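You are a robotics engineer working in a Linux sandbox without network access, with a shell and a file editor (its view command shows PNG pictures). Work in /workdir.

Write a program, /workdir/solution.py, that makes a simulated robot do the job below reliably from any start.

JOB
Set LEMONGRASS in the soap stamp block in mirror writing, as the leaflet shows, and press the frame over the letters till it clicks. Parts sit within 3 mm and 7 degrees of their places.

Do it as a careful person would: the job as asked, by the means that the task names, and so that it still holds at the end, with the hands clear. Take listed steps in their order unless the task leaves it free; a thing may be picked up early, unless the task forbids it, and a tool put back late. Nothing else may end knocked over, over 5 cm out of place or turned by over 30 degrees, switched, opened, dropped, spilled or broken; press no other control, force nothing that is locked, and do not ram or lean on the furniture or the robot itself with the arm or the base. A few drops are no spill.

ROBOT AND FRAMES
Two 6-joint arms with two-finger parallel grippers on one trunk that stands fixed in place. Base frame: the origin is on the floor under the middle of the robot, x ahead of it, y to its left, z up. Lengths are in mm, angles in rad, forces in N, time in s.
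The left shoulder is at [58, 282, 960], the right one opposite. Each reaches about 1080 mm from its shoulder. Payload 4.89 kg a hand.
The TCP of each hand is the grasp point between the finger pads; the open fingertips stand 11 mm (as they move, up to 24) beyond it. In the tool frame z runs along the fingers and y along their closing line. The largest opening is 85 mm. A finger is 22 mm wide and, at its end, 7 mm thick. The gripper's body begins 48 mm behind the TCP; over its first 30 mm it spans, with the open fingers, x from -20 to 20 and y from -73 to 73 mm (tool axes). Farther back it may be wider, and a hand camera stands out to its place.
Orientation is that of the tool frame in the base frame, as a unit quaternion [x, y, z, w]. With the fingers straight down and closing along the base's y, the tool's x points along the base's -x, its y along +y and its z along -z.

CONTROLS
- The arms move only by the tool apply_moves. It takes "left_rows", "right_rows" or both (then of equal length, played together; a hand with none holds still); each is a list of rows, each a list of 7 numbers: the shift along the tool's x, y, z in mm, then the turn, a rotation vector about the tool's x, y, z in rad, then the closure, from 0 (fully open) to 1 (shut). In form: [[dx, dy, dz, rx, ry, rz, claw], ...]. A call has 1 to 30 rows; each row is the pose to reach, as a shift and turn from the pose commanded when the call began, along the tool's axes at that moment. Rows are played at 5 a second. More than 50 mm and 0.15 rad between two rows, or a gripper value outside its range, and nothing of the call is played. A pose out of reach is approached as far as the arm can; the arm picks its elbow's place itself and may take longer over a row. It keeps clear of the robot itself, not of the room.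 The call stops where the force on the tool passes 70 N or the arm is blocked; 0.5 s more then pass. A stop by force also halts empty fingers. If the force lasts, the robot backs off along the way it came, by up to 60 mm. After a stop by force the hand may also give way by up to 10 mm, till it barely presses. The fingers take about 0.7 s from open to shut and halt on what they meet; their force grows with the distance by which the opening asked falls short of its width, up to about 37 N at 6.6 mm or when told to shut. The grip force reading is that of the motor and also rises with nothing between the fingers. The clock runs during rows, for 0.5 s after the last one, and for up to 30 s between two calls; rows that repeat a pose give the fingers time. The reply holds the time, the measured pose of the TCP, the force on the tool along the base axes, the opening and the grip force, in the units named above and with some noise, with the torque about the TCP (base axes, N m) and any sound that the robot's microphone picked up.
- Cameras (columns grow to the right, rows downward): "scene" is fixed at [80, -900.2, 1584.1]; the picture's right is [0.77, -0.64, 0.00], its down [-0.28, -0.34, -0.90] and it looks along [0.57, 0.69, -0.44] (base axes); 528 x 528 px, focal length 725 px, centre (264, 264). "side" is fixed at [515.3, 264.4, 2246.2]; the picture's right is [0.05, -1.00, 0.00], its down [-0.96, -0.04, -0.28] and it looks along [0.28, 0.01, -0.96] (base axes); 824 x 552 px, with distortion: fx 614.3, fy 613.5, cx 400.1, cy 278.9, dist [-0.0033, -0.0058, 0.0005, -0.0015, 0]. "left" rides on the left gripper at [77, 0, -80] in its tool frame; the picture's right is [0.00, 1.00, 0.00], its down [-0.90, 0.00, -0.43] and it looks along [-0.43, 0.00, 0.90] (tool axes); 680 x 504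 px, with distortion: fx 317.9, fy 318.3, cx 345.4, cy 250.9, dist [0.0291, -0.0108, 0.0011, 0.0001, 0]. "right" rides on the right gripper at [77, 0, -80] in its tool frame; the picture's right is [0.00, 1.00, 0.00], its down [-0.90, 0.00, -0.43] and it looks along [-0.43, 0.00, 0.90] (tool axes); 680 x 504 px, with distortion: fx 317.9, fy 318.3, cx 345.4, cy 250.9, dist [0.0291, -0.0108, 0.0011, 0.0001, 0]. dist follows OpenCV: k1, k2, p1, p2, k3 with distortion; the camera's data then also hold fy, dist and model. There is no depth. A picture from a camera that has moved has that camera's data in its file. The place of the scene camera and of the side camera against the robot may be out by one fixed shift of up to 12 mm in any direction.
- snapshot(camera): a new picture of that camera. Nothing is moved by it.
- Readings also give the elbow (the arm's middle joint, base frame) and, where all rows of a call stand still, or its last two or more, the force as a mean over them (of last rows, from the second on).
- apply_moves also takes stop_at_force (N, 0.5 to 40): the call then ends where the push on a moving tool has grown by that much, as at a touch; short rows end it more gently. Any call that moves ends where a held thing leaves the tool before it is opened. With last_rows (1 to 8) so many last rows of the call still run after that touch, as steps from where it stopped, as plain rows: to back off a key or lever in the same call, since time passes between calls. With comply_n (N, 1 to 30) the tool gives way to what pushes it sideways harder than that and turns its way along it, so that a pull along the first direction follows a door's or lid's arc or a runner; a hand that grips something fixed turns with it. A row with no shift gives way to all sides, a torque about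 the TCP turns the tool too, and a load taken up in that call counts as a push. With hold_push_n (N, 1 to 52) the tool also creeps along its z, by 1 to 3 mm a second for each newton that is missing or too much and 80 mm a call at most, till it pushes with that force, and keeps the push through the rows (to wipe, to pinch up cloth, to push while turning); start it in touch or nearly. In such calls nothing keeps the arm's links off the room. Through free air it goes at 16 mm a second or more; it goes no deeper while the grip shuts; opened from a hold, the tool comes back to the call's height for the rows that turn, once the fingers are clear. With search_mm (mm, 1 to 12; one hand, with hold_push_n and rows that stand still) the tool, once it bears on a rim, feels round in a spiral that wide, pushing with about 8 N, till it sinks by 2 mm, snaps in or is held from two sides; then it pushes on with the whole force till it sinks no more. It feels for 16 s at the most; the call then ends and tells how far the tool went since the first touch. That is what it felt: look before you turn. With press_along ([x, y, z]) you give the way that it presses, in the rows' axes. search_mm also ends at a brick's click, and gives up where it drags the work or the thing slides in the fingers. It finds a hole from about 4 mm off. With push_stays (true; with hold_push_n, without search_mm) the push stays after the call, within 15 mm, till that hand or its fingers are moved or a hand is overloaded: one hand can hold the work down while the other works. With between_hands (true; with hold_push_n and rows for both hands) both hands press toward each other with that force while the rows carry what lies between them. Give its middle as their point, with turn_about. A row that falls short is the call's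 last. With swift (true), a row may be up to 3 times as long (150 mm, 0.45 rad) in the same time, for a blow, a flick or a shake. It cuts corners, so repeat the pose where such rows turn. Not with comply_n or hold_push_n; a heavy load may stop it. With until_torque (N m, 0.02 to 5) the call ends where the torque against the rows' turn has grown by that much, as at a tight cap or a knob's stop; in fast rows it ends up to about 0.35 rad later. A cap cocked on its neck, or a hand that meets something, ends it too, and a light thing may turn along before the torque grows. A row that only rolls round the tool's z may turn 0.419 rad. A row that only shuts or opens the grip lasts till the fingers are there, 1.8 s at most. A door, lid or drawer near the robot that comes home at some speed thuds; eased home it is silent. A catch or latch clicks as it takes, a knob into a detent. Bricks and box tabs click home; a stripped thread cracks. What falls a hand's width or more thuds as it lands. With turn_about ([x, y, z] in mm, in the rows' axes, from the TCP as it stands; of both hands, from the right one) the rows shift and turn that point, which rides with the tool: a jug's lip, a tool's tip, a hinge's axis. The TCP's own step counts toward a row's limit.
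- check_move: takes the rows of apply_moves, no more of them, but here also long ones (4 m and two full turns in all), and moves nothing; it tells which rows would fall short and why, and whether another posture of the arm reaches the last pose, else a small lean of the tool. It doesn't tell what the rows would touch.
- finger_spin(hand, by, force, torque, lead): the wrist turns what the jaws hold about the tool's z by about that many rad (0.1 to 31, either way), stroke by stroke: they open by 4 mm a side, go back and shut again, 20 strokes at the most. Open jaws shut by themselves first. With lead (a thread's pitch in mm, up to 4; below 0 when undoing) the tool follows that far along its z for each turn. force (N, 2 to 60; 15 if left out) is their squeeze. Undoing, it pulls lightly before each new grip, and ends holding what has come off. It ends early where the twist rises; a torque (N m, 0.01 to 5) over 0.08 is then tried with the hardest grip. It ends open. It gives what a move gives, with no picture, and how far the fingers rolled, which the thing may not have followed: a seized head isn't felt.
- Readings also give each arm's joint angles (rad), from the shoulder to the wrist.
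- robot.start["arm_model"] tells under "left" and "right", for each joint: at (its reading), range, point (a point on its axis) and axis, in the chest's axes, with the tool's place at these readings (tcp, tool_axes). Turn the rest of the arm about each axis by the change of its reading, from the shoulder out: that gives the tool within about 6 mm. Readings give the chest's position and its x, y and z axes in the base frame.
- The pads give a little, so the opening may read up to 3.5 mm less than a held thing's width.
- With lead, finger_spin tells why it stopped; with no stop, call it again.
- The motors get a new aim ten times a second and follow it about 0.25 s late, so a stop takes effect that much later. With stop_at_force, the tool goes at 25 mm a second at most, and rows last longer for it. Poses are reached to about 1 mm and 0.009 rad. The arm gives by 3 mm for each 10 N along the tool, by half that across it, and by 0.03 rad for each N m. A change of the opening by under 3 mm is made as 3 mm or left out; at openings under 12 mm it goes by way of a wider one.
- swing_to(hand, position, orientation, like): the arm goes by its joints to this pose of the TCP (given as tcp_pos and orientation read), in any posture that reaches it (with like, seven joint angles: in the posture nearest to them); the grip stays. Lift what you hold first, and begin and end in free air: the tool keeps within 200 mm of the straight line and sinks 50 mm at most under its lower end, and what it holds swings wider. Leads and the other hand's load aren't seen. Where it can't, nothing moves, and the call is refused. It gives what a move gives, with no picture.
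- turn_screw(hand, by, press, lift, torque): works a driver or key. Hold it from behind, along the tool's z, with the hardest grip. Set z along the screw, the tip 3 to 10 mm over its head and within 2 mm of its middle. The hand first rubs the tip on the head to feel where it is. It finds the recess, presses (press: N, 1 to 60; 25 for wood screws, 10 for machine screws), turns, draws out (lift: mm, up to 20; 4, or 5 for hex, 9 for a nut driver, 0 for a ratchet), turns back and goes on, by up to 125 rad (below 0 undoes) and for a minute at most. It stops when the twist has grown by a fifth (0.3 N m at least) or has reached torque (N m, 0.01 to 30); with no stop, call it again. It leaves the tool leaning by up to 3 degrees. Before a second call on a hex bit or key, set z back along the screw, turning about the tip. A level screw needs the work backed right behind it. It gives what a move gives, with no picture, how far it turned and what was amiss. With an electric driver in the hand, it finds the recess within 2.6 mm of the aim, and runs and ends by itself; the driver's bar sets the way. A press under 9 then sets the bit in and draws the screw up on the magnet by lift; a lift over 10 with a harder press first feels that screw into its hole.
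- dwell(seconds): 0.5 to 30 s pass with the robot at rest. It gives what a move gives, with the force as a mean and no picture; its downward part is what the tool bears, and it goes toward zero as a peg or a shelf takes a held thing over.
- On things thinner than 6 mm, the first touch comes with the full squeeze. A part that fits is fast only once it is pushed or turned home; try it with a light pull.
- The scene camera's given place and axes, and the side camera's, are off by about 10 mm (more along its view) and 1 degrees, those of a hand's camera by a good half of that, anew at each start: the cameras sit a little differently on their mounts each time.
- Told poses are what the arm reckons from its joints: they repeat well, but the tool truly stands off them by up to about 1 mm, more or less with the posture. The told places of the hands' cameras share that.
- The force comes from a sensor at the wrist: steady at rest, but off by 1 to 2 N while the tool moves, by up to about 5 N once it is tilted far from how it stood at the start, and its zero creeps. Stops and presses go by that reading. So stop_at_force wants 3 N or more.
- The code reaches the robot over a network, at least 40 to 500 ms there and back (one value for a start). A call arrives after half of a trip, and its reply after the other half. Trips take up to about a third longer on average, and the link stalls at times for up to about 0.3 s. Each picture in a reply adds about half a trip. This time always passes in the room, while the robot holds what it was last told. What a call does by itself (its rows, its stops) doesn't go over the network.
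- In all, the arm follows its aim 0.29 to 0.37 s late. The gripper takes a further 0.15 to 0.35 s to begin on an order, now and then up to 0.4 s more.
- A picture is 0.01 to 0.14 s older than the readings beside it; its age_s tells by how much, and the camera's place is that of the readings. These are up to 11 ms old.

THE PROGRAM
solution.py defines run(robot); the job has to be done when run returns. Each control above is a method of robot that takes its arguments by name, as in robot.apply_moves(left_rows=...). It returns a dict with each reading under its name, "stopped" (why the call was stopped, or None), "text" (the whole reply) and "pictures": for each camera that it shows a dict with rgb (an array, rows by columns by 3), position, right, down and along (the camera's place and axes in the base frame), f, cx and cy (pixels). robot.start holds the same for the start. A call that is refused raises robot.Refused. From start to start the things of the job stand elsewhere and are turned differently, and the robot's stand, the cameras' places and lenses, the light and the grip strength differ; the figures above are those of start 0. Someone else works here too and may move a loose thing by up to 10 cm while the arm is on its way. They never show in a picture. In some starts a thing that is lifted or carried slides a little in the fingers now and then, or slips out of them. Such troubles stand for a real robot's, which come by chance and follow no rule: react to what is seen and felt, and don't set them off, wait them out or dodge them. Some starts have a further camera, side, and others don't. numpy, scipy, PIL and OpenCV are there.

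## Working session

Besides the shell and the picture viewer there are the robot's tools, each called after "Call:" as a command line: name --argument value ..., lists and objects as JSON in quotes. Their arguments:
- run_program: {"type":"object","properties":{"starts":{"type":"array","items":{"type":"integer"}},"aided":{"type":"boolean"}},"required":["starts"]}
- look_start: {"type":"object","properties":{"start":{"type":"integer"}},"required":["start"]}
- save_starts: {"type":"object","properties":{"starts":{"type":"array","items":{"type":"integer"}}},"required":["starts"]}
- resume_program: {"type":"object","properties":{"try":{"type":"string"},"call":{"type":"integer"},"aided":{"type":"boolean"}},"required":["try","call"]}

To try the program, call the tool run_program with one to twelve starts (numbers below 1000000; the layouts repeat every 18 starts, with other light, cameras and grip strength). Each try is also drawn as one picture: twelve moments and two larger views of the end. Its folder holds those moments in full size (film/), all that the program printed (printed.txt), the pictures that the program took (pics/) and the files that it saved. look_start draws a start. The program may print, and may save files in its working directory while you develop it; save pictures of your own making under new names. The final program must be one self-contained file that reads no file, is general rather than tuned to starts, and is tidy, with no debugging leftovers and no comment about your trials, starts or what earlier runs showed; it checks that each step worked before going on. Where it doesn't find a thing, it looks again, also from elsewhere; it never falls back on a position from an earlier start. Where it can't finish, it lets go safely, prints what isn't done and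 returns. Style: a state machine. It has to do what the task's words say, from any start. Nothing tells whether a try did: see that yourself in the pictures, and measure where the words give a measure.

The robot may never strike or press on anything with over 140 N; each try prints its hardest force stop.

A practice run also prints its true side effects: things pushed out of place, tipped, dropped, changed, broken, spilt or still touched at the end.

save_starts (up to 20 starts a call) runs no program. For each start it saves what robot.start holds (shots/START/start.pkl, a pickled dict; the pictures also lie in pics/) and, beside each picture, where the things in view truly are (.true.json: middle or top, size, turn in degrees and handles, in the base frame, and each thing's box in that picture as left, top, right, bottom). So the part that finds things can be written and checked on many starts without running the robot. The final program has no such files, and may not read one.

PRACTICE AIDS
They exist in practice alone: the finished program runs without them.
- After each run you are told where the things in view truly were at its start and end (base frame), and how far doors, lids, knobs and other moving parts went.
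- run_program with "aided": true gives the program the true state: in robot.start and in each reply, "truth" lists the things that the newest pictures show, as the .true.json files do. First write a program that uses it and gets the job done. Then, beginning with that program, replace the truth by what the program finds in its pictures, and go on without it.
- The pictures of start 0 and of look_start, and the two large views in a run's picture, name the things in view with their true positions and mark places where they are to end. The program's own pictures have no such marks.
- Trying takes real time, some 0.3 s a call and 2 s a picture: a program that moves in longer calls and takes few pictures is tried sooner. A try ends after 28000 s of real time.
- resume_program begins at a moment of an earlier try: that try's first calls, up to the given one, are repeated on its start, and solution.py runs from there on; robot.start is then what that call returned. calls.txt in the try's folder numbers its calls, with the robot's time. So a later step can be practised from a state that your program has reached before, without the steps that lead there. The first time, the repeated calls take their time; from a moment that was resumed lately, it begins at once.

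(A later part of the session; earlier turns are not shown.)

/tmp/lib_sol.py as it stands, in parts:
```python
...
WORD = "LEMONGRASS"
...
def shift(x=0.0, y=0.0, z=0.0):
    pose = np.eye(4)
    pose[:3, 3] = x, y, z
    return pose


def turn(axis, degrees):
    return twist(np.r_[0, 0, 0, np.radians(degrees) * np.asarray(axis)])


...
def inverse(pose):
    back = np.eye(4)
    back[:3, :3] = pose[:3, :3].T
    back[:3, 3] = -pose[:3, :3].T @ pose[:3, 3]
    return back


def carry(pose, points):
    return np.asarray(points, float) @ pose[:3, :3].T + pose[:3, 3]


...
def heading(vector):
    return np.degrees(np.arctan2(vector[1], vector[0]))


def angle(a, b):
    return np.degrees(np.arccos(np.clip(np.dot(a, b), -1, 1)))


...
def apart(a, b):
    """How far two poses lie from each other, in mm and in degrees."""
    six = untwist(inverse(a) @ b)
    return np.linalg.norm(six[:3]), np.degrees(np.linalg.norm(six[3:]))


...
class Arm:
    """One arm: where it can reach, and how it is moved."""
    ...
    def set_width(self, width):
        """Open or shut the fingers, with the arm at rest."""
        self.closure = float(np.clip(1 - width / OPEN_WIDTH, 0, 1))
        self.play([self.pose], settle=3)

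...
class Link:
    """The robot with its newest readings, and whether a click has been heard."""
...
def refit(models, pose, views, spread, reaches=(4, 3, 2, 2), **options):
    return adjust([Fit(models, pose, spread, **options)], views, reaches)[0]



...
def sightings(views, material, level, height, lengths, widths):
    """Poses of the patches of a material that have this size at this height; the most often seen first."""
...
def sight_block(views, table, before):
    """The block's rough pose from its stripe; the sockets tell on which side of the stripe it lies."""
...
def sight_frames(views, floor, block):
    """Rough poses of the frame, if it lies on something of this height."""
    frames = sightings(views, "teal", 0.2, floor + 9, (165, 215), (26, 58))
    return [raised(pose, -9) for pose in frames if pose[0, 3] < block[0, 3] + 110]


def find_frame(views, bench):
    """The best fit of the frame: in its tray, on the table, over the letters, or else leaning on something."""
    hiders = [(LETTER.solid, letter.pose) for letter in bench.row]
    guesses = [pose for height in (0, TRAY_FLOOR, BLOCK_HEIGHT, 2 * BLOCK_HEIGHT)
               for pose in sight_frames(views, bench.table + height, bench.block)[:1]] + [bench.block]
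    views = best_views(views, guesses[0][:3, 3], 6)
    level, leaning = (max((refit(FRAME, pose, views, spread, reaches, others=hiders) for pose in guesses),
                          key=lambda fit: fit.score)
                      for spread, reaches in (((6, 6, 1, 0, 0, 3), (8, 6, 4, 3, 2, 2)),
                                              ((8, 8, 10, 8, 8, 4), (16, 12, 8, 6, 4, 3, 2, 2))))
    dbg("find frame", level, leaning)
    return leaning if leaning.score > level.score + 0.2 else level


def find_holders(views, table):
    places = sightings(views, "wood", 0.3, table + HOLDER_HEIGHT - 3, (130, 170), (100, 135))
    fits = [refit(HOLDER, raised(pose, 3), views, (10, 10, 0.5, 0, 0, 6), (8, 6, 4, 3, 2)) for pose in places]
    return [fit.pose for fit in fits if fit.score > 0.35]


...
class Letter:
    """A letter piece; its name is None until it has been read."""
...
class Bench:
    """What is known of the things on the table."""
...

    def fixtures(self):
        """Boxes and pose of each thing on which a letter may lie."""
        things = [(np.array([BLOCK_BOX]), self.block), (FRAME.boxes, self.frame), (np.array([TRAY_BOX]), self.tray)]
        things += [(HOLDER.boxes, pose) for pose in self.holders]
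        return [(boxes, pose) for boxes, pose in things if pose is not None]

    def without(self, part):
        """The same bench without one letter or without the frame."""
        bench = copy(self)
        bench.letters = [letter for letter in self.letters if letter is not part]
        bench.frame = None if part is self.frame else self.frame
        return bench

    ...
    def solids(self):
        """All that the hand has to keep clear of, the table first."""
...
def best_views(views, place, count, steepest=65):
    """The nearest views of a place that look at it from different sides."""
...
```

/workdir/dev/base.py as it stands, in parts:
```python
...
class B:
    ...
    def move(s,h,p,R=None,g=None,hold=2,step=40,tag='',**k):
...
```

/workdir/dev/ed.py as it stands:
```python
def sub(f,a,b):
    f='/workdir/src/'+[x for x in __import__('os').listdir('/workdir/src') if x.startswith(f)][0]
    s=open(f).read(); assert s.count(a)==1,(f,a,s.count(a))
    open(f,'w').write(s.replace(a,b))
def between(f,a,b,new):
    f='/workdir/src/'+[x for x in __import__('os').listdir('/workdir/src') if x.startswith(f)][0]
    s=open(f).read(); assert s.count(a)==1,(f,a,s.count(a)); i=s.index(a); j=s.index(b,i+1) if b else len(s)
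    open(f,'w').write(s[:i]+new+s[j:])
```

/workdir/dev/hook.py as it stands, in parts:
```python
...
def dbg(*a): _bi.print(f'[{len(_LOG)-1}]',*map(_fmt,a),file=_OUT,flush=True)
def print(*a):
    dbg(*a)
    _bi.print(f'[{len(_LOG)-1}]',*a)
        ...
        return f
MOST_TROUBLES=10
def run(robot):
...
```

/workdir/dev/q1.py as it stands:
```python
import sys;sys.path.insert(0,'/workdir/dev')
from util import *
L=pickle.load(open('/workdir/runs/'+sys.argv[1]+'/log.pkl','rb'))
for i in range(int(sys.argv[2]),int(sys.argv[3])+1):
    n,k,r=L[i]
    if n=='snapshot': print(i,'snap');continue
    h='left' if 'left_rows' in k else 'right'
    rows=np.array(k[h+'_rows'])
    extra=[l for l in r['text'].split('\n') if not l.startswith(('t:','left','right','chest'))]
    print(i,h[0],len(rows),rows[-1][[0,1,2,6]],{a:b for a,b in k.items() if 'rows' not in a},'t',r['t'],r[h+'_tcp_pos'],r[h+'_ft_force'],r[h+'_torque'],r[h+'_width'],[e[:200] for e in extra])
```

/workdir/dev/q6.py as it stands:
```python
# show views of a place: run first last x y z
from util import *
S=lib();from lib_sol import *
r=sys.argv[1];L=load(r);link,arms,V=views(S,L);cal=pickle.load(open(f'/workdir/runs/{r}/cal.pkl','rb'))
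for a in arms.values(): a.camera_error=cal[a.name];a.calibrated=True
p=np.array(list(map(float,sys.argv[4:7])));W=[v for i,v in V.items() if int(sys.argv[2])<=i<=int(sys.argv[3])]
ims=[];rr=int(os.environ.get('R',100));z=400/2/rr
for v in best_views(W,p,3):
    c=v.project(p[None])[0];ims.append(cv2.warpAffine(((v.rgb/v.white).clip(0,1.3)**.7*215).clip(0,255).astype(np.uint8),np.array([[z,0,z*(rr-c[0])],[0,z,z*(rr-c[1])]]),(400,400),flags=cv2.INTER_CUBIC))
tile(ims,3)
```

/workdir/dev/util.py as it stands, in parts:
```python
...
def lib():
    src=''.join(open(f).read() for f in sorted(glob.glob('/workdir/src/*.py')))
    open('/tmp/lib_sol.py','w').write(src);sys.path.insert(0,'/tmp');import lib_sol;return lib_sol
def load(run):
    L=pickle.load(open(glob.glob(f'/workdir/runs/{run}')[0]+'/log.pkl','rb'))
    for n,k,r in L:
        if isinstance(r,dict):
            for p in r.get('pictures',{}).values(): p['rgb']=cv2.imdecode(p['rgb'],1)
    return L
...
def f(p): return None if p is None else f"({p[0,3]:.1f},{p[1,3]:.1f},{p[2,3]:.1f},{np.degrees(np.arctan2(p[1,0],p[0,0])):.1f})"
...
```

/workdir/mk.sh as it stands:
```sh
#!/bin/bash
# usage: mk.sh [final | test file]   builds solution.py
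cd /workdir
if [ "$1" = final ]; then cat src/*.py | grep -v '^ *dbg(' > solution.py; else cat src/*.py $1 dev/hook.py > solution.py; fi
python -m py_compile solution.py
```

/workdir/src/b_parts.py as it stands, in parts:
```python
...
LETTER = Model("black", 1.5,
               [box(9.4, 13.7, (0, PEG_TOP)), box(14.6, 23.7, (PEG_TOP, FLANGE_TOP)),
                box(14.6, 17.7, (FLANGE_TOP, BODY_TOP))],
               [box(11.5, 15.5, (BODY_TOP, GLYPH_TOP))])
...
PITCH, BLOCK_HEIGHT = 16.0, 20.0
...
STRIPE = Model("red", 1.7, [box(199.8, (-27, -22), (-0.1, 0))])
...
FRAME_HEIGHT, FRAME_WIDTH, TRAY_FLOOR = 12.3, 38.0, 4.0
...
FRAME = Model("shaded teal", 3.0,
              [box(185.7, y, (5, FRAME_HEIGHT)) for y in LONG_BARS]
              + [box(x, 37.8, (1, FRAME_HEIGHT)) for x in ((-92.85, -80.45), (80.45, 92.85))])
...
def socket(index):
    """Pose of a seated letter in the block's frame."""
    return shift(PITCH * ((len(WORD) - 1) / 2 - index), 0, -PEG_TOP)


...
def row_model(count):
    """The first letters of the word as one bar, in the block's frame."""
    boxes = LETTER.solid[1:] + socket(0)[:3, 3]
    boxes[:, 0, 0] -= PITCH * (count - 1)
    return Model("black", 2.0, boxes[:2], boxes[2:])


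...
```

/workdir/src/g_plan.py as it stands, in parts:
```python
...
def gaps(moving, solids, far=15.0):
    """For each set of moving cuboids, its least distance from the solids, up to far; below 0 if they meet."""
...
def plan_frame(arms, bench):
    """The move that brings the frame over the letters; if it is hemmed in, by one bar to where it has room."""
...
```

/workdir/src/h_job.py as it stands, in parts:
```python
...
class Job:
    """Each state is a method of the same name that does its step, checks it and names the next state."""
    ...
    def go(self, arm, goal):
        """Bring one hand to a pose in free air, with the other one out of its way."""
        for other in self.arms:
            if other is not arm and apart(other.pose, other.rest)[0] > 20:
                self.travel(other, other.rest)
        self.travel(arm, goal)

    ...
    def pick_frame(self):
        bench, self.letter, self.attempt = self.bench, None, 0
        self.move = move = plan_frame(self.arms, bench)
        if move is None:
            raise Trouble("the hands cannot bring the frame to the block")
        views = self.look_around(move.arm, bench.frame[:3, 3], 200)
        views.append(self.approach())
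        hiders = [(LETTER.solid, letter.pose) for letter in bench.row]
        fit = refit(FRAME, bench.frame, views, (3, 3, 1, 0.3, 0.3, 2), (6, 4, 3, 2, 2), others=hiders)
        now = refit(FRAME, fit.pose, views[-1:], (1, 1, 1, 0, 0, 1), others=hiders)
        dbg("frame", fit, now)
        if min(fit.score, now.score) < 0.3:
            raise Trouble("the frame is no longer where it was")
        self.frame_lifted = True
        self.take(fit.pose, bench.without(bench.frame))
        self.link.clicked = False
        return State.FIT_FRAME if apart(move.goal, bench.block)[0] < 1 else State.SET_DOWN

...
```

```bash
cd /workdir/dev && cat > q14.py <<'E'
# random placements of the frame: can it be handled?
from util import *
import time,multiprocessing as mp
S=lib();from lib_sol import *
def one(seed):
    rng=np.random.default_rng(seed);s=[6,11,12,3,15,14,0][seed%7]
    B,am,ch=pickle.load(open(f'/workdir/dev/bench{s}.pkl','rb'))
    link=Link(types.SimpleNamespace(start={'arm_model':am,'chest position':ch}));arms=[Arm(link,n) for n in('left','right')]
    B.letters=[l for l in B.letters if l.in_holder and l.name in 'TP']+[Letter(B.block@socket(i),WORD[i],seated=True) for i in range(10)]
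    so=B.without(B.frame).solids();t=rng.uniform(0,1.1);best=None
    p=B.tray[:3,3]*(1-t)+B.block[:3,3]*t+rng.normal(0,5,3);yaw=heading(B.block[:3,0])+rng.normal(0,4)
    for roll in range(-40,41,4):
        for z in np.arange(0,60,1.):
            pose=shift(*p[:2],B.table+z)@turn(Z,yaw)@turn(X,roll)
            if gaps(pose@FRAME.cuboids,so)>0:
                h=z+6*np.cos(np.radians(roll))
                if best is None or h<best[0]: best=(h,pose,roll)
                break
    B.frame=best[1];hist='';t0=time.time()
    for it in range(3):
        m=plan_frame(arms,B)
        if m is None: return 0,(seed,s,round(t,2),best[2],carry(inverse(B.block),best[1][:3,3]).round(),hist)
        if apart(m.goal,B.block)[0]<1: return 1,hist+'f'
        hist+='t' if apart(m.goal,B.tray)[0]<1 else 's';B.frame=m.goal
    return 0,(seed,s,'loop',hist)
if __name__=='__main__':
    import collections
    R=mp.Pool(2).map(one,range(int(sys.argv[1])))
    print(collections.Counter(r[1] for r in R if r[0]))
    for r in R:
        if not r[0]: print(*r[1])
E
time OMP_NUM_THREADS=1 python q14.py 140
```

```text
Counter({'f': 81, 'tf': 17})
0 6 0.7 -40 [-4. 37. -6.] 
7 6 0.69 -40 [-8. 36. -6.] 
9 12 0.96 40 [ 7. -4. 17.] 
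13 0 0.95 40 [ -7. -20.  15.] 
14 6 0.91 -40 [-10.  14.  15.] 
16 12 0.62 40 [-16. -33.   7.] 
21 6 0.86 -40 [-11.   8.  19.] 
23 12 0.76 40 [ -7. -22.   9.] 
27 0 0.77 40 [-12. -18.  15.] 
28 6 0.94 -40 [-2.  7. 17.] 
37 12 0.77 40 [ -0. -25.   7.] 
40 14 0.8 40 [ 14. -33.   0.] 
41 0 1.05 -40 [ 2.  6. 13.] 
42 6 0.85 -40 [-0. 24. 13.] 
43 11 0.72 40 [  9. -34.   7.] 
46 15 1.0 -40 [ 1.  6. 14.] 
47 14 0.82 40 [ 19. -25.  12.] 
50 11 0.87 40 [ -0. -20.  15.] 
51 12 1.04 -36 [ 0.  1. 11.] 
52 3 0.68 40 [ -3. -32.  -3.] 
56 6 0.8 -40 [ 5. 24.  7.] 
57 11 0.75 40 [ -2. -30.  -2.] 
63 6 0.62 -40 [-15.  34.   0.] 
72 12 0.92 40 [-5. -7. 13.] 
77 6 0.86 -40 [10. 21. 11.] 
80 3 0.81 40 [  1. -21.  12.] 
82 14 1.1 -40 [-11.  19.  13.] 
84 6 0.81 -40 [-16.  24.  12.] 
86 12 0.68 40 [-13. -33.  -1.] 
93 12 1.08 -40 [-4.  5. 19.] 
96 14 0.8 40 [ 14. -21.  10.] 
100 12 0.92 40 [-6. -6. 16.] 
101 3 1.04 40 [-2. -7. 17.] 
105 6 0.7 -40 [ 4. 31. -2.] 
106 11 1.08 -40 [-4. 12. 11.] 
107 12 0.71 40 [-10. -38.  -1.] 
109 15 0.6 40 [  0. -41.  -8.] 
114 12 0.8 40 [ -1. -19.  14.] 
118 0 1.02 -36 [ 0.  5. 10.] 
119 6 1.05 40 [ -2. -16.  12.] 
121 12 0.7 40 [-11. -33.   3.] 
135 12 0.6 40 [-11. -37.   9.] 
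real	2m31.125s
user	4m8.129s
sys	0m24.669s
```

```bash
cd /workdir && cat > dev/t_drop.py <<'E'


import random as _rnd
_aim=Job.aim
def _aim2(self, seat, stand_off):
    n=getattr(self,'_dropped',0)
    if self.letter is None and n<3:
        self._dropped=n+1
        arm=self.move.arm
        goal=self.bench.block @ shift(*stand_off) @ seat @ self.move.grip
        d=_rnd.SystemRandom().uniform(*[(50,68),(0,25),(25,55)][n])
        self.go(arm, self.bench.block @ shift(y=-d) @ inverse(self.bench.block) @ goal)
        print('DROP',round(d))
        arm.set_width(46); arm.set_width(0)
        self.troubles=1
    return _aim(self, seat, stand_off)
Job.aim=_aim2
E
sed -i 's/^MOST_TROUBLES=10/MOST_TROUBLES=6/' dev/hook.py; ./mk.sh dev/t_drop.py
```

```text
(no output)
```

Call:
run_program --starts '[1043,1052,1061,1070]'

```text
start 1043: the program ran to its end; ended at 1808 s after 811 calls; force stops 0; side effects: none; picture: runs/019_start1043/film.png
truly, at the start (base frame, mm): soap stamp block middle [770.0, -55.0, 910.0], turned -91.0 degrees; letter l middle [747.0, -251.0, 924.0], turned -92.0 degrees; letter e middle [808.0, 165.0, 924.0], turned 90.0 degrees; letter m middle [752.0, 120.0, 924.0], turned -90.0 degrees; letter o middle [808.0, 120.0, 924.0], turned -90.0 degrees; letter n middle [802.0, -298.0, 924.0], turned -92.0 degrees; letter g middle [805.0, -208.0, 924.0], turned 88.0 degrees; letter r middle [752.0, 210.0, 924.0], turned -90.0 degrees; letter a middle [749.0, -206.0, 924.0], turned -92.0 degrees; letter s middle [752.0, 165.0, 924.0], turned -90.0 degrees; letter s middle [803.0, -253.0, 924.0], turned -92.0 degrees; stamp frame middle [666.0, -50.0, 910.0], turned -98.0 degrees; letter p middle [746.0, -296.0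, 924.0], turned -92.0 degrees; narrow white tray middle [666.0, -50.0, 903.0], turned -98.0 degrees; beige letter holder middle [775.0, -252.0, 909.0], turned -92.0 degrees; brown letter holder middle [780.0, 165.0, 909.0], turned -90.0 degrees
truly, at the end (base frame, mm): soap stamp block middle [774.0, -53.0, 910.0], turned -91.0 degrees; letter l middle [773.0, -125.0, 926.0], turned -91.0 degrees; letter e middle [773.0, -108.0, 926.0], turned -91.0 degrees; letter m middle [773.0, -93.0, 926.0], turned -91.0 degrees; letter o middle [774.0, -77.0, 926.0], turned -91.0 degrees; letter n middle [774.0, -61.0, 926.0], turned -91.0 degrees; letter g middle [774.0, -45.0, 926.0], turned -91.0 degrees; letter r middle [775.0, -29.0, 926.0], turned -91.0 degrees; letter a middle [775.0, -13.0, 926.0], turned -92.0 degrees; letter s middle [775.0, 3.0, 926.0], turned -92.0 degrees; letter s middle [776.0, 19.0, 926.0], turned -92.0 degrees; stamp frame middle [775.0, -53.0, 930.0], turned -91.0 degrees
[265] DROP 59
[269] FIT_FRAME: the part has slipped from the fingers
[354] DROP 22
[358] FIT_FRAME: the part has slipped from the fingers
[417] DROP 27
[421] FIT_FRAME: the part has slipped from the fingers
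[517] PRESS_FRAME: the frame did not click
[589] PRESS_FRAME: the frame did not click
[662] PRESS_FRAME: the frame did not click
[733] PRESS_FRAME: the frame did not click
[805] PRESS_FRAME: the frame did not click
[805] Not done: 10 of 10 letters are set, and the frame is not pressed home.
cpu 60 pics 220

start 1052: the program ran to its end; ended at 1099 s after 558 calls; force stops 0; side effects: none; picture: runs/019_start1052/film.png
truly, at the start (base frame, mm): soap stamp block middle [677.0, 28.0, 910.0], turned -91.0 degrees; letter l middle [728.0, -310.0, 907.0], turned -108.0 degrees; letter e middle [708.0, 215.0, 924.0], turned 90.0 degrees; letter m middle [652.0, 170.0, 924.0], turned -90.0 degrees; letter o middle [708.0, 170.0, 924.0], turned -90.0 degrees; letter n middle [703.0, -238.0, 924.0], turned -85.0 degrees; letter g middle [695.0, -149.0, 924.0], turned 95.0 degrees; letter r middle [652.0, 260.0, 924.0], turned -90.0 degrees; letter a middle [640.0, -154.0, 924.0], turned -85.0 degrees; letter s middle [652.0, 215.0, 924.0], turned -90.0 degrees; letter s middle [699.0, -194.0, 924.0], turned -85.0 degrees; stamp frame middle [565.0, 43.0, 910.0], turned -85.0 degrees; letter p middle [647.0, -243.0, 924.0], turned -85.0 degrees; beige letter holder middle [671.0, -196.0, 909.0], turned -85.0 degrees; brown letter holder middle [680.0, 215.0, 909.0], turned -90.0 degrees; letter t middle [708.0, 260.0, 924.0], turned -90.0 degrees
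truly, at the end (base frame, mm): soap stamp block middle [677.0, 28.0, 910.0], turned -91.0 degrees; letter l middle [676.0, -43.0, 926.0], turned -91.0 degrees; letter e middle [677.0, -28.0, 926.0], turned -91.0 degrees; letter m middle [677.0, -12.0, 926.0], turned -91.0 degrees; letter o middle [677.0, 4.0, 926.0], turned -91.0 degrees; letter n middle [678.0, 21.0, 926.0], turned -91.0 degrees; letter g middle [678.0, 36.0, 926.0], turned -92.0 degrees; letter r middle [678.0, 52.0, 926.0], turned -91.0 degrees; letter a middle [678.0, 68.0, 926.0], turned -91.0 degrees; letter s middle [679.0, 100.0, 926.0], turned -91.0 degrees; letter s middle [678.0, 84.0, 926.0], turned -91.0 degrees; stamp frame middle [666.0, 28.0, 936.0], turned -95.0 degrees; letter p middle [647.0, -243.0, 924.0], turned -85.0 degrees
[303] DROP 61
[307] FIT_FRAME: the part has slipped from the fingers
[367] PICK_FRAME: the fingers did not close on the part
[446] DROP 6
[450] FIT_FRAME: the part has slipped from the fingers
[470] SURVEY: the leaflet was not found
[491] SURVEY: the leaflet was not found
[512] SURVEY: the leaflet was not found
[533] SURVEY: the leaflet was not found
[554] SURVEY: the leaflet was not found
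[554] Not done: 10 of 10 letters are set, and the frame is not pressed home.
cpu 42 pics 164

start 1061: the program ran to its end; ended at 978 s after 475 calls; force stops 0; side effects: none; picture: runs/019_start1061/film.png
truly, at the start (base frame, mm): soap stamp block middle [770.0, -55.0, 910.0], turned -91.0 degrees; letter l middle [747.0, -251.0, 924.0], turned -92.0 degrees; letter e middle [808.0, 165.0, 924.0], turned 90.0 degrees; letter m middle [752.0, 120.0, 924.0], turned -90.0 degrees; letter o middle [808.0, 120.0, 924.0], turned -90.0 degrees; letter n middle [802.0, -298.0, 924.0], turned -92.0 degrees; letter g middle [805.0, -208.0, 924.0], turned 88.0 degrees; letter r middle [752.0, 210.0, 924.0], turned -90.0 degrees; letter a middle [749.0, -206.0, 924.0], turned -92.0 degrees; letter s middle [752.0, 165.0, 924.0], turned -90.0 degrees; letter s middle [803.0, -253.0, 924.0], turned -92.0 degrees; stamp frame middle [666.0, -50.0, 910.0], turned -98.0 degrees; narrow white tray middle [666.0, -50.0, 903.0], turned -98.0 degrees; letter p middle [746.0, -296.0, 924.0], turned -92.0 degrees; beige letter holder middle [775.0, -252.0, 909.0], turned -92.0 degrees; brown letter holder middle [780.0, 165.0, 909.0], turned -90.0 degrees
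truly, at the end (base frame, mm): soap stamp block middle [770.0, -55.0, 910.0], turned -91.0 degrees; letter l middle [769.0, -127.0, 926.0], turned -91.0 degrees; letter e middle [769.0, -111.0, 926.0], turned -91.0 degrees; letter m middle [769.0, -95.0, 926.0], turned -91.0 degrees; letter o middle [770.0, -79.0, 926.0], turned -91.0 degrees; letter n middle [770.0, -63.0, 926.0], turned -91.0 degrees; letter g middle [770.0, -47.0, 926.0], turned -91.0 degrees; letter r middle [771.0, -31.0, 926.0], turned -91.0 degrees; letter a middle [772.0, -15.0, 926.0], turned -91.0 degrees; letter s middle [771.0, 17.0, 926.0], turned -91.0 degrees; letter s middle [771.0, 1.0, 926.0], turned -91.0 degrees; stamp frame middle [762.0, -55.0, 936.0], turned -87.0 degrees
[267] DROP 59
[271] FIT_FRAME: the part has slipped from the fingers
[356] DROP 4
[360] FIT_FRAME: the part has slipped from the fingers
[383] SURVEY: the leaflet was not found
[405] SURVEY: the leaflet was not found
[427] SURVEY: the leaflet was not found
[449] SURVEY: the leaflet was not found
[471] SURVEY: the leaflet was not found
[471] Not done: 10 of 10 letters are set, and the frame is not pressed home.
cpu 32 pics 130

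start 1070: the program ran to its end; ended at 859 s after 393 calls; force stops 0; side effects: st frame is still touched; picture: runs/019_start1070/film.png
truly, at the start (base frame, mm): soap stamp block middle [677.0, 28.0, 910.0], turned -91.0 degrees; letter l middle [729.0, -310.0, 907.0], turned -108.0 degrees; letter e middle [708.0, 215.0, 924.0], turned 90.0 degrees; letter m middle [652.0, 170.0, 924.0], turned -90.0 degrees; letter o middle [708.0, 170.0, 924.0], turned -90.0 degrees; letter n middle [703.0, -238.0, 924.0], turned -85.0 degrees; letter g middle [695.0, -149.0, 924.0], turned 95.0 degrees; letter r middle [652.0, 260.0, 924.0], turned -90.0 degrees; letter a middle [640.0, -154.0, 924.0], turned -85.0 degrees; letter s middle [652.0, 215.0, 924.0], turned -90.0 degrees; letter s middle [699.0, -194.0, 924.0], turned -85.0 degrees; stamp frame middle [565.0, 43.0, 910.0], turned -85.0 degrees; letter p middle [648.0, -243.0, 924.0], turned -85.0 degrees; beige letter holder middle [672.0, -196.0, 909.0], turned -85.0 degrees; brown letter holder middle [680.0, 215.0, 909.0], turned -90.0 degrees; narrow white tray middle [565.0, 43.0, 903.0], turned -85.0 degrees
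truly, at the end (base frame, mm): soap stamp block middle [677.0, 28.0, 910.0], turned -91.0 degrees; letter l middle [676.0, -44.0, 926.0], turned -91.0 degrees; letter e middle [676.0, -28.0, 926.0], turned -91.0 degrees; letter m middle [676.0, -12.0, 926.0], turned -91.0 degrees; letter o middle [677.0, 4.0, 926.0], turned -91.0 degrees; letter n middle [677.0, 20.0, 927.0], turned -91.0 degrees; letter g middle [677.0, 36.0, 927.0], turned -91.0 degrees; letter r middle [677.0, 52.0, 927.0], turned -91.0 degrees; letter a middle [678.0, 68.0, 927.0], turned -91.0 degrees; letter s middle [678.0, 84.0, 927.0], turned -91.0 degrees; letter s middle [678.0, 100.0, 927.0], turned -91.0 degrees; stamp frame middle [565.0, 42.0, 912.0], turned -85.0 degrees; narrow white tray middle [564.0, 43.0, 903.0], turned -85.0 degrees; brown letter holder middle [680.0, 215.0, 909.0], turned -90.0 degrees; beige letter holder middle [672.0, -196.0, 909.0], turned -85.0 degrees; letter t middle [708.0, 260.0, 924.0], turned -90.0 degrees
[309] DROP 58
[313] FIT_FRAME: the part has slipped from the fingers
[378] SET_DOWN: the table was not felt
[381] RECOVER: the table was not felt
[384] RECOVER: the table was not felt
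[387] RECOVER: the table was not felt
[390] RECOVER: the table was not felt
[390] Not done: 10 of 10 letters are set, and the frame is not pressed home.
[393] GIVE_UP: the table was not felt
cpu 31 pics 98
```

```bash
cd /workdir; for r in 1070 1052 1061 1043; do echo == $r; awk '/DROP/{f=1} f' runs/019_start$r/debug.txt | grep -v "letters:\|leaflet was\|\] block" | cut -c1-130 | head -$([ $r = 1043 ] && echo 40 || echo 22); done; cd dev; python q1.py 019_start1070 372 381 | cut -c1-260
```

```text
== 1070
[309] DROP 58
[313] FIT_FRAME: the part has slipped from the fingers
[354] find frame <0.63 n1888 0.5 0.7 -1.3 0.0 0.0 -0.2> <0.73 n1745 -1.1 0.7 3.2 -0.5 9.3 -0.1>
[369] frame <0.52 n1272 -0.0 -0.3 -2.0 -0.7 1.2 -0.2> <0.68 n386 0.3 -0.2 -0.2 -0.0 0.0 -0.0>
[373] take 9.2 9.0 [-0.6 -0.2 0.4] [-0.3 -0.4 0.0]
[376] in hand <0.43 n198 -0.0 -0.3 -2.0 -0.1 1.5 -0.2> <0.88 n190 -0.2 -0.3 -6.3 -0.4 0.4 -0.2>
[378] SET_DOWN: the table was not felt
[381] RECOVER: the table was not felt
[384] RECOVER: the table was not felt
[387] RECOVER: the table was not felt
[390] RECOVER: the table was not felt
[390] Not done: 10 of 10 letters are set, and the frame is not pressed home.
[393] GIVE_UP: the table was not felt
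== 1052
[303] DROP 61
[307] FIT_FRAME: the part has slipped from the fingers
[347] find frame <0.74 n1859 -0.1 0.1 0.6 -0.0 0.0 0.4> <0.82 n1944 -0.8 0.8 0.1 -1.5 3.7 0.4>
[362] frame <0.76 n1190 -0.2 1.1 -0.7 -1.4 2.1 0.0> <0.89 n303 0.0 0.0 0.5 0.0 0.0 -0.0>
[366] take 0.0 38.0 [-0.5 0.1 0.0] [0.7 -0.3 0.5]
[367] PICK_FRAME: the fingers did not close on the part
[408] find frame <0.72 n1718 0.1 0.1 -3.6 0.0 -0.0 -0.1> <0.71 n1636 0.4 0.0 -3.7 0.1 -1.2 -0.1>
[419] frame <0.70 n1344 0.6 0.3 0.2 0.4 -1.1 0.1> <0.83 n352 0.1 -0.1 0.1 0.0 -0.0 0.1>
[423] take 9.4 9.0 [0.0 -0.0 0.1] [1.1 -0.4 1.0]
[426] in hand <0.78 n188 0.1 0.2 0.7 -0.1 -0.6 0.1> <0.85 n188 -0.4 0.2 0.9 0.0 -0.5 0.1>
[428] down [0.2 -0.7 -0.1] [0.8 -0.7 0.3] stopped in row 12 (left hand): the force on the tool changed by as much as was asked; th
[440] frame <0.81 n1275 0.1 -0.2 0.1 0.1 -0.2 0.0> <0.88 n354 -0.0 -0.1 0.3 0.0 0.0 -0.0>
[444] take 38.2 38.0 [0.3 0.0 0.0] [1.2 -0.6 0.4]
[446] DROP 6
[450] FIT_FRAME: the part has slipped from the fingers
[554] Not done: 10 of 10 letters are set, and the frame is not pressed home.
== 1061
[267] DROP 59
[271] FIT_FRAME: the part has slipped from the fingers
[314] find frame <0.56 n1738 -0.2 -0.9 2.3 0.0 0.0 -0.1> <0.77 n1730 -1.6 -0.3 -0.5 2.0 13.8 -0.1>
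[329] frame <0.84 n1208 -0.3 0.1 0.2 -0.1 0.3 -0.0> <0.85 n316 0.1 0.2 0.0 -0.0 -0.0 0.0>
[333] take 9.3 9.0 [-0.1 -0.3 -0.2] [-0.1 0.9 1.2]
[336] in hand <0.93 n176 0.3 -0.2 0.0 -0.4 0.3 0.1> <0.90 n170 0.3 -0.2 -0.4 -0.4 -0.0 0.1>
[338] down [-0.3 0.4 -1.0] [-0.9 -0.3 1.4] stopped in row 13 (right hand): the force on the tool changed by as much as was asked; 
[350] frame <0.79 n1202 0.2 0.2 -0.9 -0.3 -0.4 -0.1> <0.91 n311 0.1 0.1 0.4 0.0 -0.0 -0.0>
[354] take 38.1 38.0 [-0.2 0.0 0.2] [-0.6 -0.1 1.7]
[356] DROP 4
[360] FIT_FRAME: the part has slipped from the fingers
[471] Not done: 10 of 10 letters are set, and the frame is not pressed home.
== 1043
[265] DROP 59
[269] FIT_FRAME: the part has slipped from the fingers
[312] find frame <0.60 n1785 -0.1 -0.8 3.1 0.0 0.0 -0.3> <0.73 n1825 -1.6 -0.6 3.6 1.5 9.5 -0.2>
[327] frame <0.54 n1186 -0.3 0.4 -1.6 0.3 2.0 -0.0> <0.69 n300 0.0 0.0 -0.2 -0.0 0.0 0.0>
[331] take 9.2 9.0 [-0.4 0.2 0.5] [-1.5 0.1 0.6]
[334] in hand <0.61 n174 -0.5 0.2 -0.8 -0.3 2.0 -0.2> <0.87 n171 -0.5 0.3 -2.4 -0.3 1.0 -0.3>
[336] down [-0.0 -0.1 -4.2] [-1.5 0.6 1.2] stopped in row 14 (right hand): the force on the tool changed by as much as was asked; 
[348] frame <0.79 n1190 0.1 -0.5 -0.5 0.0 -0.1 0.1> <0.87 n303 -0.1 0.2 0.0 0.0 0.0 -0.0>
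[352] take 38.1 38.0 [0.1 -0.1 -0.4] [-1.3 0.1 0.7]
[354] DROP 22
[358] FIT_FRAME: the part has slipped from the fingers
[402] find frame <0.58 n1837 -0.6 0.7 3.1 0.0 0.0 -0.5> <0.73 n1870 2.3 -0.5 -16.0 2.0 4.8 1.2>
[411] frame <0.76 n1187 -0.1 -1.1 0.5 1.7 2.3 -0.1> <0.81 n300 -0.1 -0.1 -0.1 0.0 0.0 0.0>
[415] take 38.1 38.0 [0.0 0.5 0.7] [-1.9 0.6 1.3]
[417] DROP 27
[421] FIT_FRAME: the part has slipped from the fingers
[464] find frame <0.55 n1554 -0.5 0.3 1.1 -0.0 -0.0 -0.0> <0.56 n1558 -2.1 0.3 5.2 -0.4 -0.2 -0.1>
[478] frame <0.59 n1244 0.2 0.1 -0.1 -0.4 -1.7 0.0> <0.74 n353 -0.0 0.2 0.3 -0.0 -0.0 0.0>
[482] take 38.1 38.0 [-0.3 0.1 0.4] [-1.7 -0.1 1.2]
[485] in hand <0.37 n237 0.1 0.1 -0.5 -0.3 -0.5 -0.2> <0.43 n244 0.4 0.0 2.0 -0.4 0.6 -0.3>
[488] lands True [0.4 0.2 -2.4] [-1.9 0.1 1.2]
[495] on frame True [-0.3 -0.2 1.4]
[496] press 25 [-0.3 -0.0 1.6] [-4.2 -1.0 24.7] False
[497] press 38 [-0.2 0.2 1.7] [-5.4 -2.1 37.3] False
[498] press 52 [-0.3 -0.2 1.6] [-7.4 -2.5 51.6] False
[504] on frame True [-0.3 -0.5 1.2]
[505] press 25 [-0.3 -0.3 1.4] [-4.7 -1.1 24.6] False
[506] press 38 [-0.3 -0.7 1.4] [-6.6 -2.1 38.3] False
[507] press 52 [-0.2 -0.6 1.4] [-8.3 -2.6 52.4] False
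[513] on frame True [-0.3 -0.2 1.1]
[514] press 25 [-0.3 -0.7 1.2] [-5.9 -1.6 26.2] False
[515] press 38 [-0.2 -0.7 1.2] [-7.4 -4.3 38.1] False
[516] press 52 [-0.1 -0.6 1.3] [-8.3 -5.1 52.4] False
[517] PRESS_FRAME: the frame did not click
[562] find frame <0.58 n1250 -0.9 -0.0 1.7 -0.0 -0.0 0.0> <0.56 n1286 -6.9 -1.2 17.6 -0.0 0.4 0.1>
[567] on frame True [-0.0 0.1 1.2]
[568] press 25 [0.1 -0.1 1.4] [-5.1 -1.3 26.0] False
[569] press 38 [0.1 -0.3 1.5] [-6.2 -2.1 37.2] False
[570] press 52 [-0.0 -0.0 1.4] [-8.4 -3.1 51.4] False
[576] on frame True [0.3 0.6 1.4]
372 l 13 [ 0.84  0.37 32.2   0.75] {'stop_at_force': 6} t 802.5 [609.3, 27.6, 932.4] [-0.5, -0.4, 0.4] [0.07, -0.09, 0.03] 21.2 []
373 l 4 [0. 0. 0. 1.] {} t 804.6 [609.3, 27.6, 932.3] [-0.3, -0.4, 0.0] [0.05, -0.05, 0.01] 9.2 []
374 l 7 [ -0.53  -1.43 -49.98   1.  ] {} t 806.8 [609.4, 27.8, 982.2] [-0.4, 0.2, -1.3] [-0.02, -0.06, 0.0] 9.2 []
375 l 4 [ 16.08 -58.73  -1.53   1.  ] {} t 808.6 [549.6, 40.9, 984.9] [0.3, -0.8, -0.4] [0.13, 0.03, 0.01] 9.2 []
376 snap
377 l 2 [-0.07  0.47 19.66  1.  ] {} t 810.2 [549.8, 41.0, 965.6] [-0.5, -0.8, -0.4] [0.12, -0.07, 0.02] 9.2 []
378 l 14 [-0.14  0.58 35.36  1.  ] {'stop_at_force': 4} t 813.9 [550.5, 41.1, 930.4] [0.3, -0.3, -0.5] [0.04, 0.04, 0.0] 9.2 []
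379 l 12 [ -0.17  -0.19 -64.98   1.  ] {} t 817.1 [550.5, 41.1, 995.4] [-0.1, -0.7, -1.0] [0.11, -0.02, 0.0] 9.2 []
380 l 2 [-0.13 -0.5  10.16  1.  ] {} t 818.4 [550.3, 41.2, 984.8] [-0.1, 0.4, -0.4] [-0.05, -0.02, 0.01] 9.2 []
381 l 18 [-0.14 -0.02 54.56  1.  ] {'stop_at_force': 4} t 822.9 [550.1, 40.8, 930.2] [0.2, -0.3, -0.6] [0.06, 0.02, 0.02] 9.2 []
```

```bash
cd /workdir/dev; R=190 python q6.py 019_start1043 422 470 740 -55 911 && cp ../v/a.png ../v/b.png && R=150 python q6.py 019_start1052 450 470 666 28 936 && cp ../v/a.png ../v/c.png && python - <<'E'
from util import *
L=load('019_start1070')
i=max(i for i in range(379) if L[i][0]=='snapshot')
im=[p['rgb'] for p in L[i][2]['pictures'].values()][0][...,::-1]
L=load('019_start1043')
i=[i for i in range(470,517) if L[i][0]=='snapshot'];print(i)
im2=[p['rgb'] for p in L[i[-1]][2]['pictures'].values()][0][...,::-1]
cv2.imwrite('/workdir/v/a.png',np.vstack([cv2.imread('/workdir/v/b.png'),cv2.imread('/workdir/v/c.png'),cv2.resize(np.hstack([im,im2]),(1200,444))]))
E
```

```text
[470, 472, 474, 476, 478, 485, 493, 502, 511]
```

View /workdir/v/a.png

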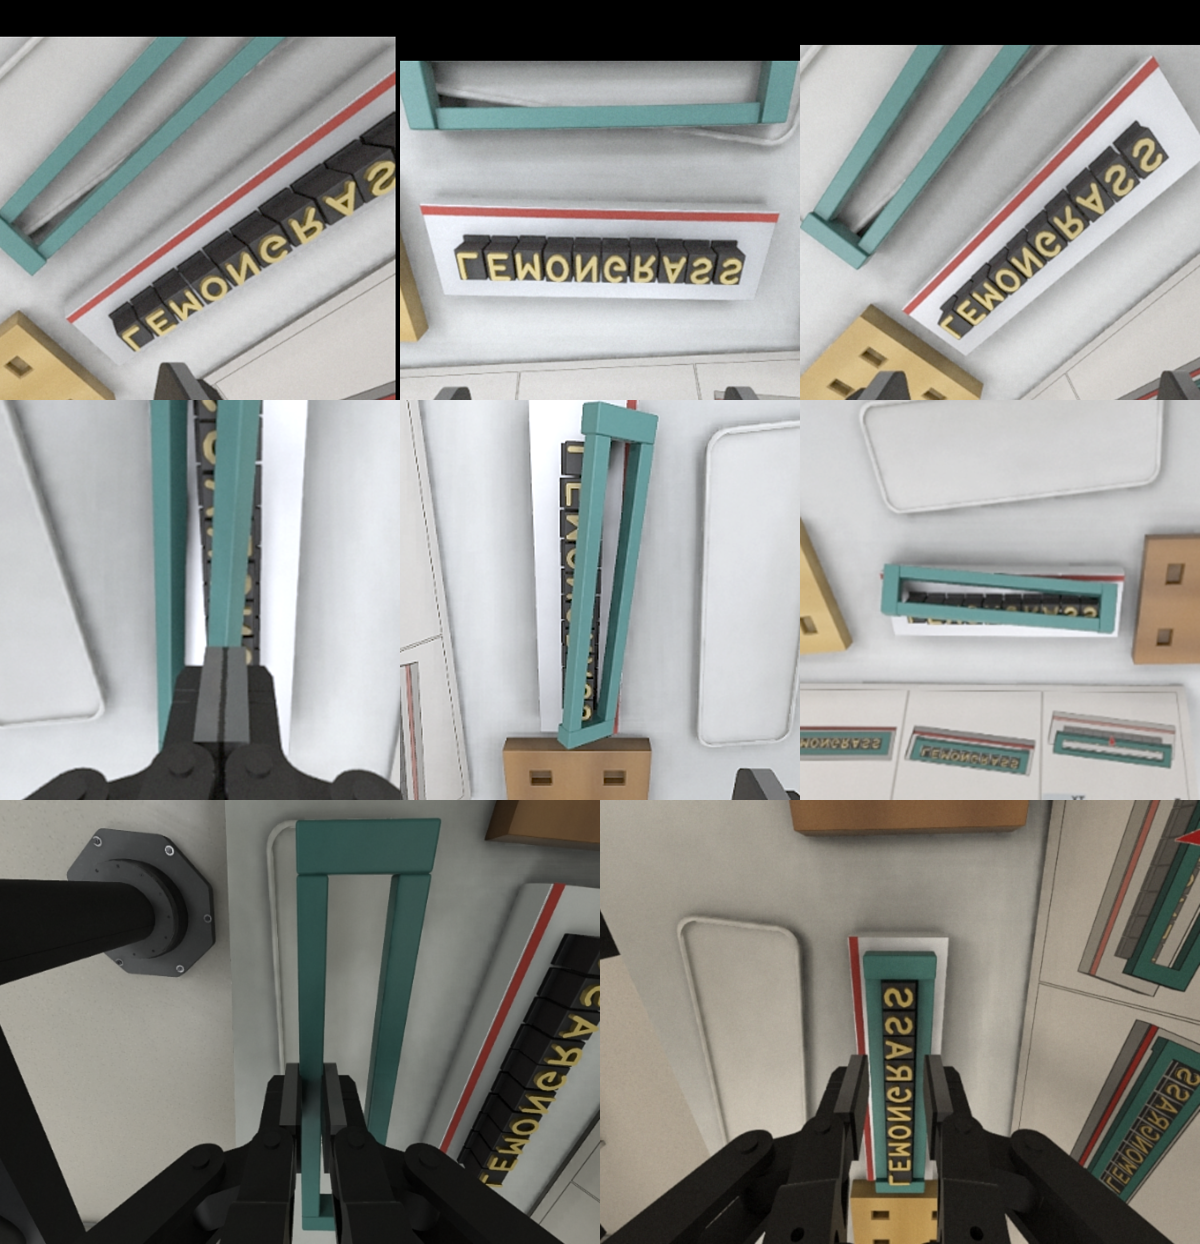

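```bash
cd /workdir/dev && python - <<'E'
from ed import *
between('e','def find_frame(views, bench):','def find_holders','''def find_frame(views, bench):
    """The best fit of the frame: in its tray, on the table, over the letters, or else leaning on something."""
    def best(poses, spread, reaches):
        fits = (refit(FRAME, pose, views, spread, reaches, others=bench.row_solids()) for pose in poses)
        return max(fits, key=lambda fit: fit.score)

    guesses = [pose for height in (0, TRAY_FLOOR, BLOCK_HEIGHT, 2 * BLOCK_HEIGHT)
               for pose in sight_frames(views, bench.table + height, bench.block)[:1]] + [bench.block]
    views = best_views(views, guesses[0][:3, 3], 6)
    level = best(guesses, (6, 6, 1, 0, 0, 3), (8, 6, 4, 3, 2, 2))
    leaning = best([pose @ turn(X, roll) for pose in guesses for roll in (-22, 0, 22)],
                   (8, 8, 10, 8, 8, 4), (16, 12, 8, 6, 4, 3, 2, 2))
    dbg("find frame", level, leaning)
    return leaning if leaning.score > level.score + 0.08 else level


''')
sub('e','''    def fixtures(self):''','''    def row_solids(self):
        return [(LETTER.solid, letter.pose) for letter in self.row]

    def fixtures(self):''')
sub('h','''        hiders = [(LETTER.solid, letter.pose) for letter in bench.row]
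        fit = refit(FRAME, bench.frame, views, (3, 3, 1, 0.3, 0.3, 2), (6, 4, 3, 2, 2), others=hiders)
        now = refit(FRAME, fit.pose, views[-1:], (1, 1, 1, 0, 0, 1), others=hiders)
''','''        fit = refit(FRAME, bench.frame, views, (3, 3, 1, 0.3, 0.3, 2), (6, 4, 3, 2, 2), others=bench.row_solids())
        now = refit(FRAME, fit.pose, views[-1:], (1, 1, 1, 0, 0, 1), others=bench.row_solids())
''')
E
cat > q15.py <<'E'
from util import *
import time
S=lib();from lib_sol import *
S.dbg=lambda *a:print('   ',*[f"{k.score:.2f} {f(k.pose)} tilt {angle(k.pose[:3,2],Z):.1f}" for k in a[1:]])
for r,a,b in [('019_start1052',451,470),('019_start1061',361,383),('019_start1070',314,354),('019_start1043',270,312),('019_start1043',359,402),('019_start1043',422,464),('019_start1043',518,562),('018_start1007',320,363),('018_start1017',445,488),('016_start13',480,488),('016_start17',0,50)]:
    L=load(r);link,arms,V=views(S,L);cal=pickle.load(open(f'/workdir/runs/{r}/cal.pkl','rb'))
    for m in arms.values(): m.camera_error=cal[m.name];m.calibrated=True
    V0=list(V.values());B=Bench()
    B.block=refit(STRIPE,sight_block(V0[:6],900,None),V0[:16],(8,8,1,0,0,4),(12,8,5,3,2,2)).pose
    if a: B.letters=[Letter(B.block@socket(i),WORD[i],seated=True) for i in range(10)]
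    W=[v for i,v in V.items() if a<=i<=b and v.width>80];print(r,a,len(W),'block',f(B.block),'stripes',[f(p) for p in sightings(W,"red",.22,920,(175,225),(0,14))]);t0=time.time()
    F=find_frame(W,B);W6=best_views(W,F.pose[:3,3],6)
    U=max((refit(FRAME,F.pose@shift(z=h)@turn(X,180),W6,(8,8,10,8,8,4),(8,6,4,3,2,2),others=B.row_solids()) for h in(12,16)),key=lambda t:t.score)
    H=[(FRAME.solid,F.pose)];B.frame=F.pose;B.edge=520
    m=plan_frame(list(arms.values()),B)
    print(f'    upside down {U.score:.2f}; block fits',[f'{t.score:.2f} n{t.count} {t.change[:2]}' for t in (refit(ms,B.block,W,(8,8,0,0,0,4),(8,5,3,2,2),others=H) for ms in([STRIPE],[STRIPE,row_model(10)]))],'plan',m and (round(m.width),m.arm.name),round(time.time()-t0))
E
python q15.py
```

```text
019_start1052 451 8 block (677.0,28.1,919.7,-90.9) stripes ['(1069.3,166.5,920.0,-102.9)', '(1133.2,174.9,920.0,-105.6)']
    0.51 (666.7,28.6,922.0,-95.0) tilt 0.0 0.74 (669.6,28.4,930.4,-95.1) tilt 38.6
    upside down 0.65; block fits ['0.54 n863 [0.14 0.17]', '0.66 n1945 [0.36 0.53]'] plan None 4
019_start1061 361 8 block (770.2,-54.8,920.1,-91.3) stripes ['(1222.9,98.7,920.0,-102.8)', '(1299.6,101.9,920.0,-105.7)']
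    0.30 (756.0,-54.0,938.1,-87.5) tilt 0.0 0.60 (766.2,-54.5,929.6,-87.6) tilt 33.9
    upside down 0.57; block fits ['0.64 n2534 [-0.38 -0.35]', '0.65 n2965 [-0.25 -0.65]'] plan (38, 'right') 6
019_start1070 314 17 block (676.9,28.0,920.5,-90.9) stripes ['(652.5,28.5,920.0,-90.7)', '(1072.8,168.5,920.0,-103.3)', '(1149.8,317.8,920.0,-105.1)']
    0.63 (623.2,28.8,903.0,-87.1) tilt 0.0 0.72 (621.9,28.6,903.6,-87.1) tilt 9.4
    upside down 0.65; block fits ['0.86 n5913 [-0.05 -0.01]', '0.84 n8429 [-0.06  0.21]'] plan (9, 'left') 8
019_start1043 270 17 block (770.4,-54.5,920.4,-91.1) stripes ['(746.0,-54.2,920.0,-91.2)', '(1215.4,104.8,920.0,-102.4)']
    0.60 (717.0,-53.1,903.5,-94.9) tilt 0.0 0.73 (715.5,-52.9,904.0,-94.8) tilt 9.8
    upside down 0.61; block fits ['0.88 n6617 [-0.01 -0.14]', '0.85 n8692 [ 0.03 -0.  ]'] plan (9, 'right') 9
019_start1043 359 17 block (770.4,-54.5,920.4,-91.1) stripes ['(746.0,-54.0,920.0,-91.2)', '(1212.7,104.7,920.0,-102.2)']
    0.58 (707.0,-52.2,904.0,-87.5) tilt 0.0 0.74 (706.3,-53.6,904.3,-87.5) tilt 5.3
    upside down 0.62; block fits ['0.84 n6658 [ 0.04 -0.18]', '0.82 n8739 [0.07 0.06]'] plan (9, 'right') 8
019_start1043 422 17 block (770.4,-54.5,920.4,-91.1) stripes ['(746.1,-53.9,920.0,-91.2)', '(1214.0,104.5,920.0,-102.4)', '(1301.4,108.8,920.0,-105.4)']
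    0.55 (685.4,-55.5,905.5,-89.1) tilt 0.0 0.56 (685.3,-55.4,905.6,-89.1) tilt 0.5
    upside down 0.51; block fits ['0.84 n6627 [ 0.03 -0.17]', '0.82 n8711 [0.09 0.07]'] plan (38, 'right') 7
019_start1043 518 17 block (770.4,-54.5,920.4,-91.1) stripes ['(747.1,-53.5,920.0,-91.2)']
    0.59 (772.4,-54.2,922.2,-91.3) tilt 0.0 0.54 (775.4,-55.3,914.6,-91.0) tilt 12.5
    upside down 0.64; block fits ['0.84 n6576 [0.87 0.38]', '0.77 n7480 [0.87 0.35]'] plan (38, 'right') 7
018_start1007 320 17 block (770.2,-54.7,919.1,-91.2) stripes ['(745.7,-54.3,920.0,-91.0)', '(1196.6,105.9,920.0,-101.8)']
    0.52 (711.4,-50.3,900.7,-97.9) tilt 0.0 0.61 (709.3,-49.6,902.6,-98.0) tilt 14.9
    upside down 0.72; block fits ['0.87 n6588 [ 0.23 -0.16]', '0.86 n8580 [ 0.21 -0.11]'] plan (9, 'right') 9
018_start1017 445 17 block (748.3,-85.8,919.9,-87.3) stripes ['(724.0,-86.8,920.0,-87.3)', '(1135.0,295.5,920.0,-103.8)']
    0.79 (690.5,-62.2,900.2,-89.8) tilt 0.0 0.80 (690.6,-62.2,900.3,-89.8) tilt 0.7
    upside down 0.71; block fits ['0.93 n6102 [0.13 0.23]', '0.90 n8069 [ 0.14 -0.  ]'] plan (9, 'right') 8
016_start13 480 3 block (694.2,-33.9,920.4,-96.0) stripes ['(670.0,-31.2,920.0,-95.9)']
    0.71 (694.6,-33.6,918.5,-95.9) tilt 0.0 0.81 (693.7,-33.5,919.5,-95.8) tilt 5.7
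    upside down 0.68; block fits ['0.92 n1340 [ 0.1 -0.1]', '0.88 n1566 [0.11 0.04]'] plan (38, 'right') 4
016_start17 0 21 block (770.1,-54.5,920.1,-91.2) stripes ['(745.7,-54.2,920.0,-91.2)', '(1256.1,374.2,920.0,-102.0)']
    0.82 (666.2,-50.2,903.8,-97.5) tilt 0.0 0.82 (666.2,-50.3,903.8,-97.5) tilt 0.2
    upside down 0.72; block fits ['0.94 n8598 [-0.01 -0.03]', '0.74 n11262 [-0.   -0.02]'] plan (38, 'right') 5
```

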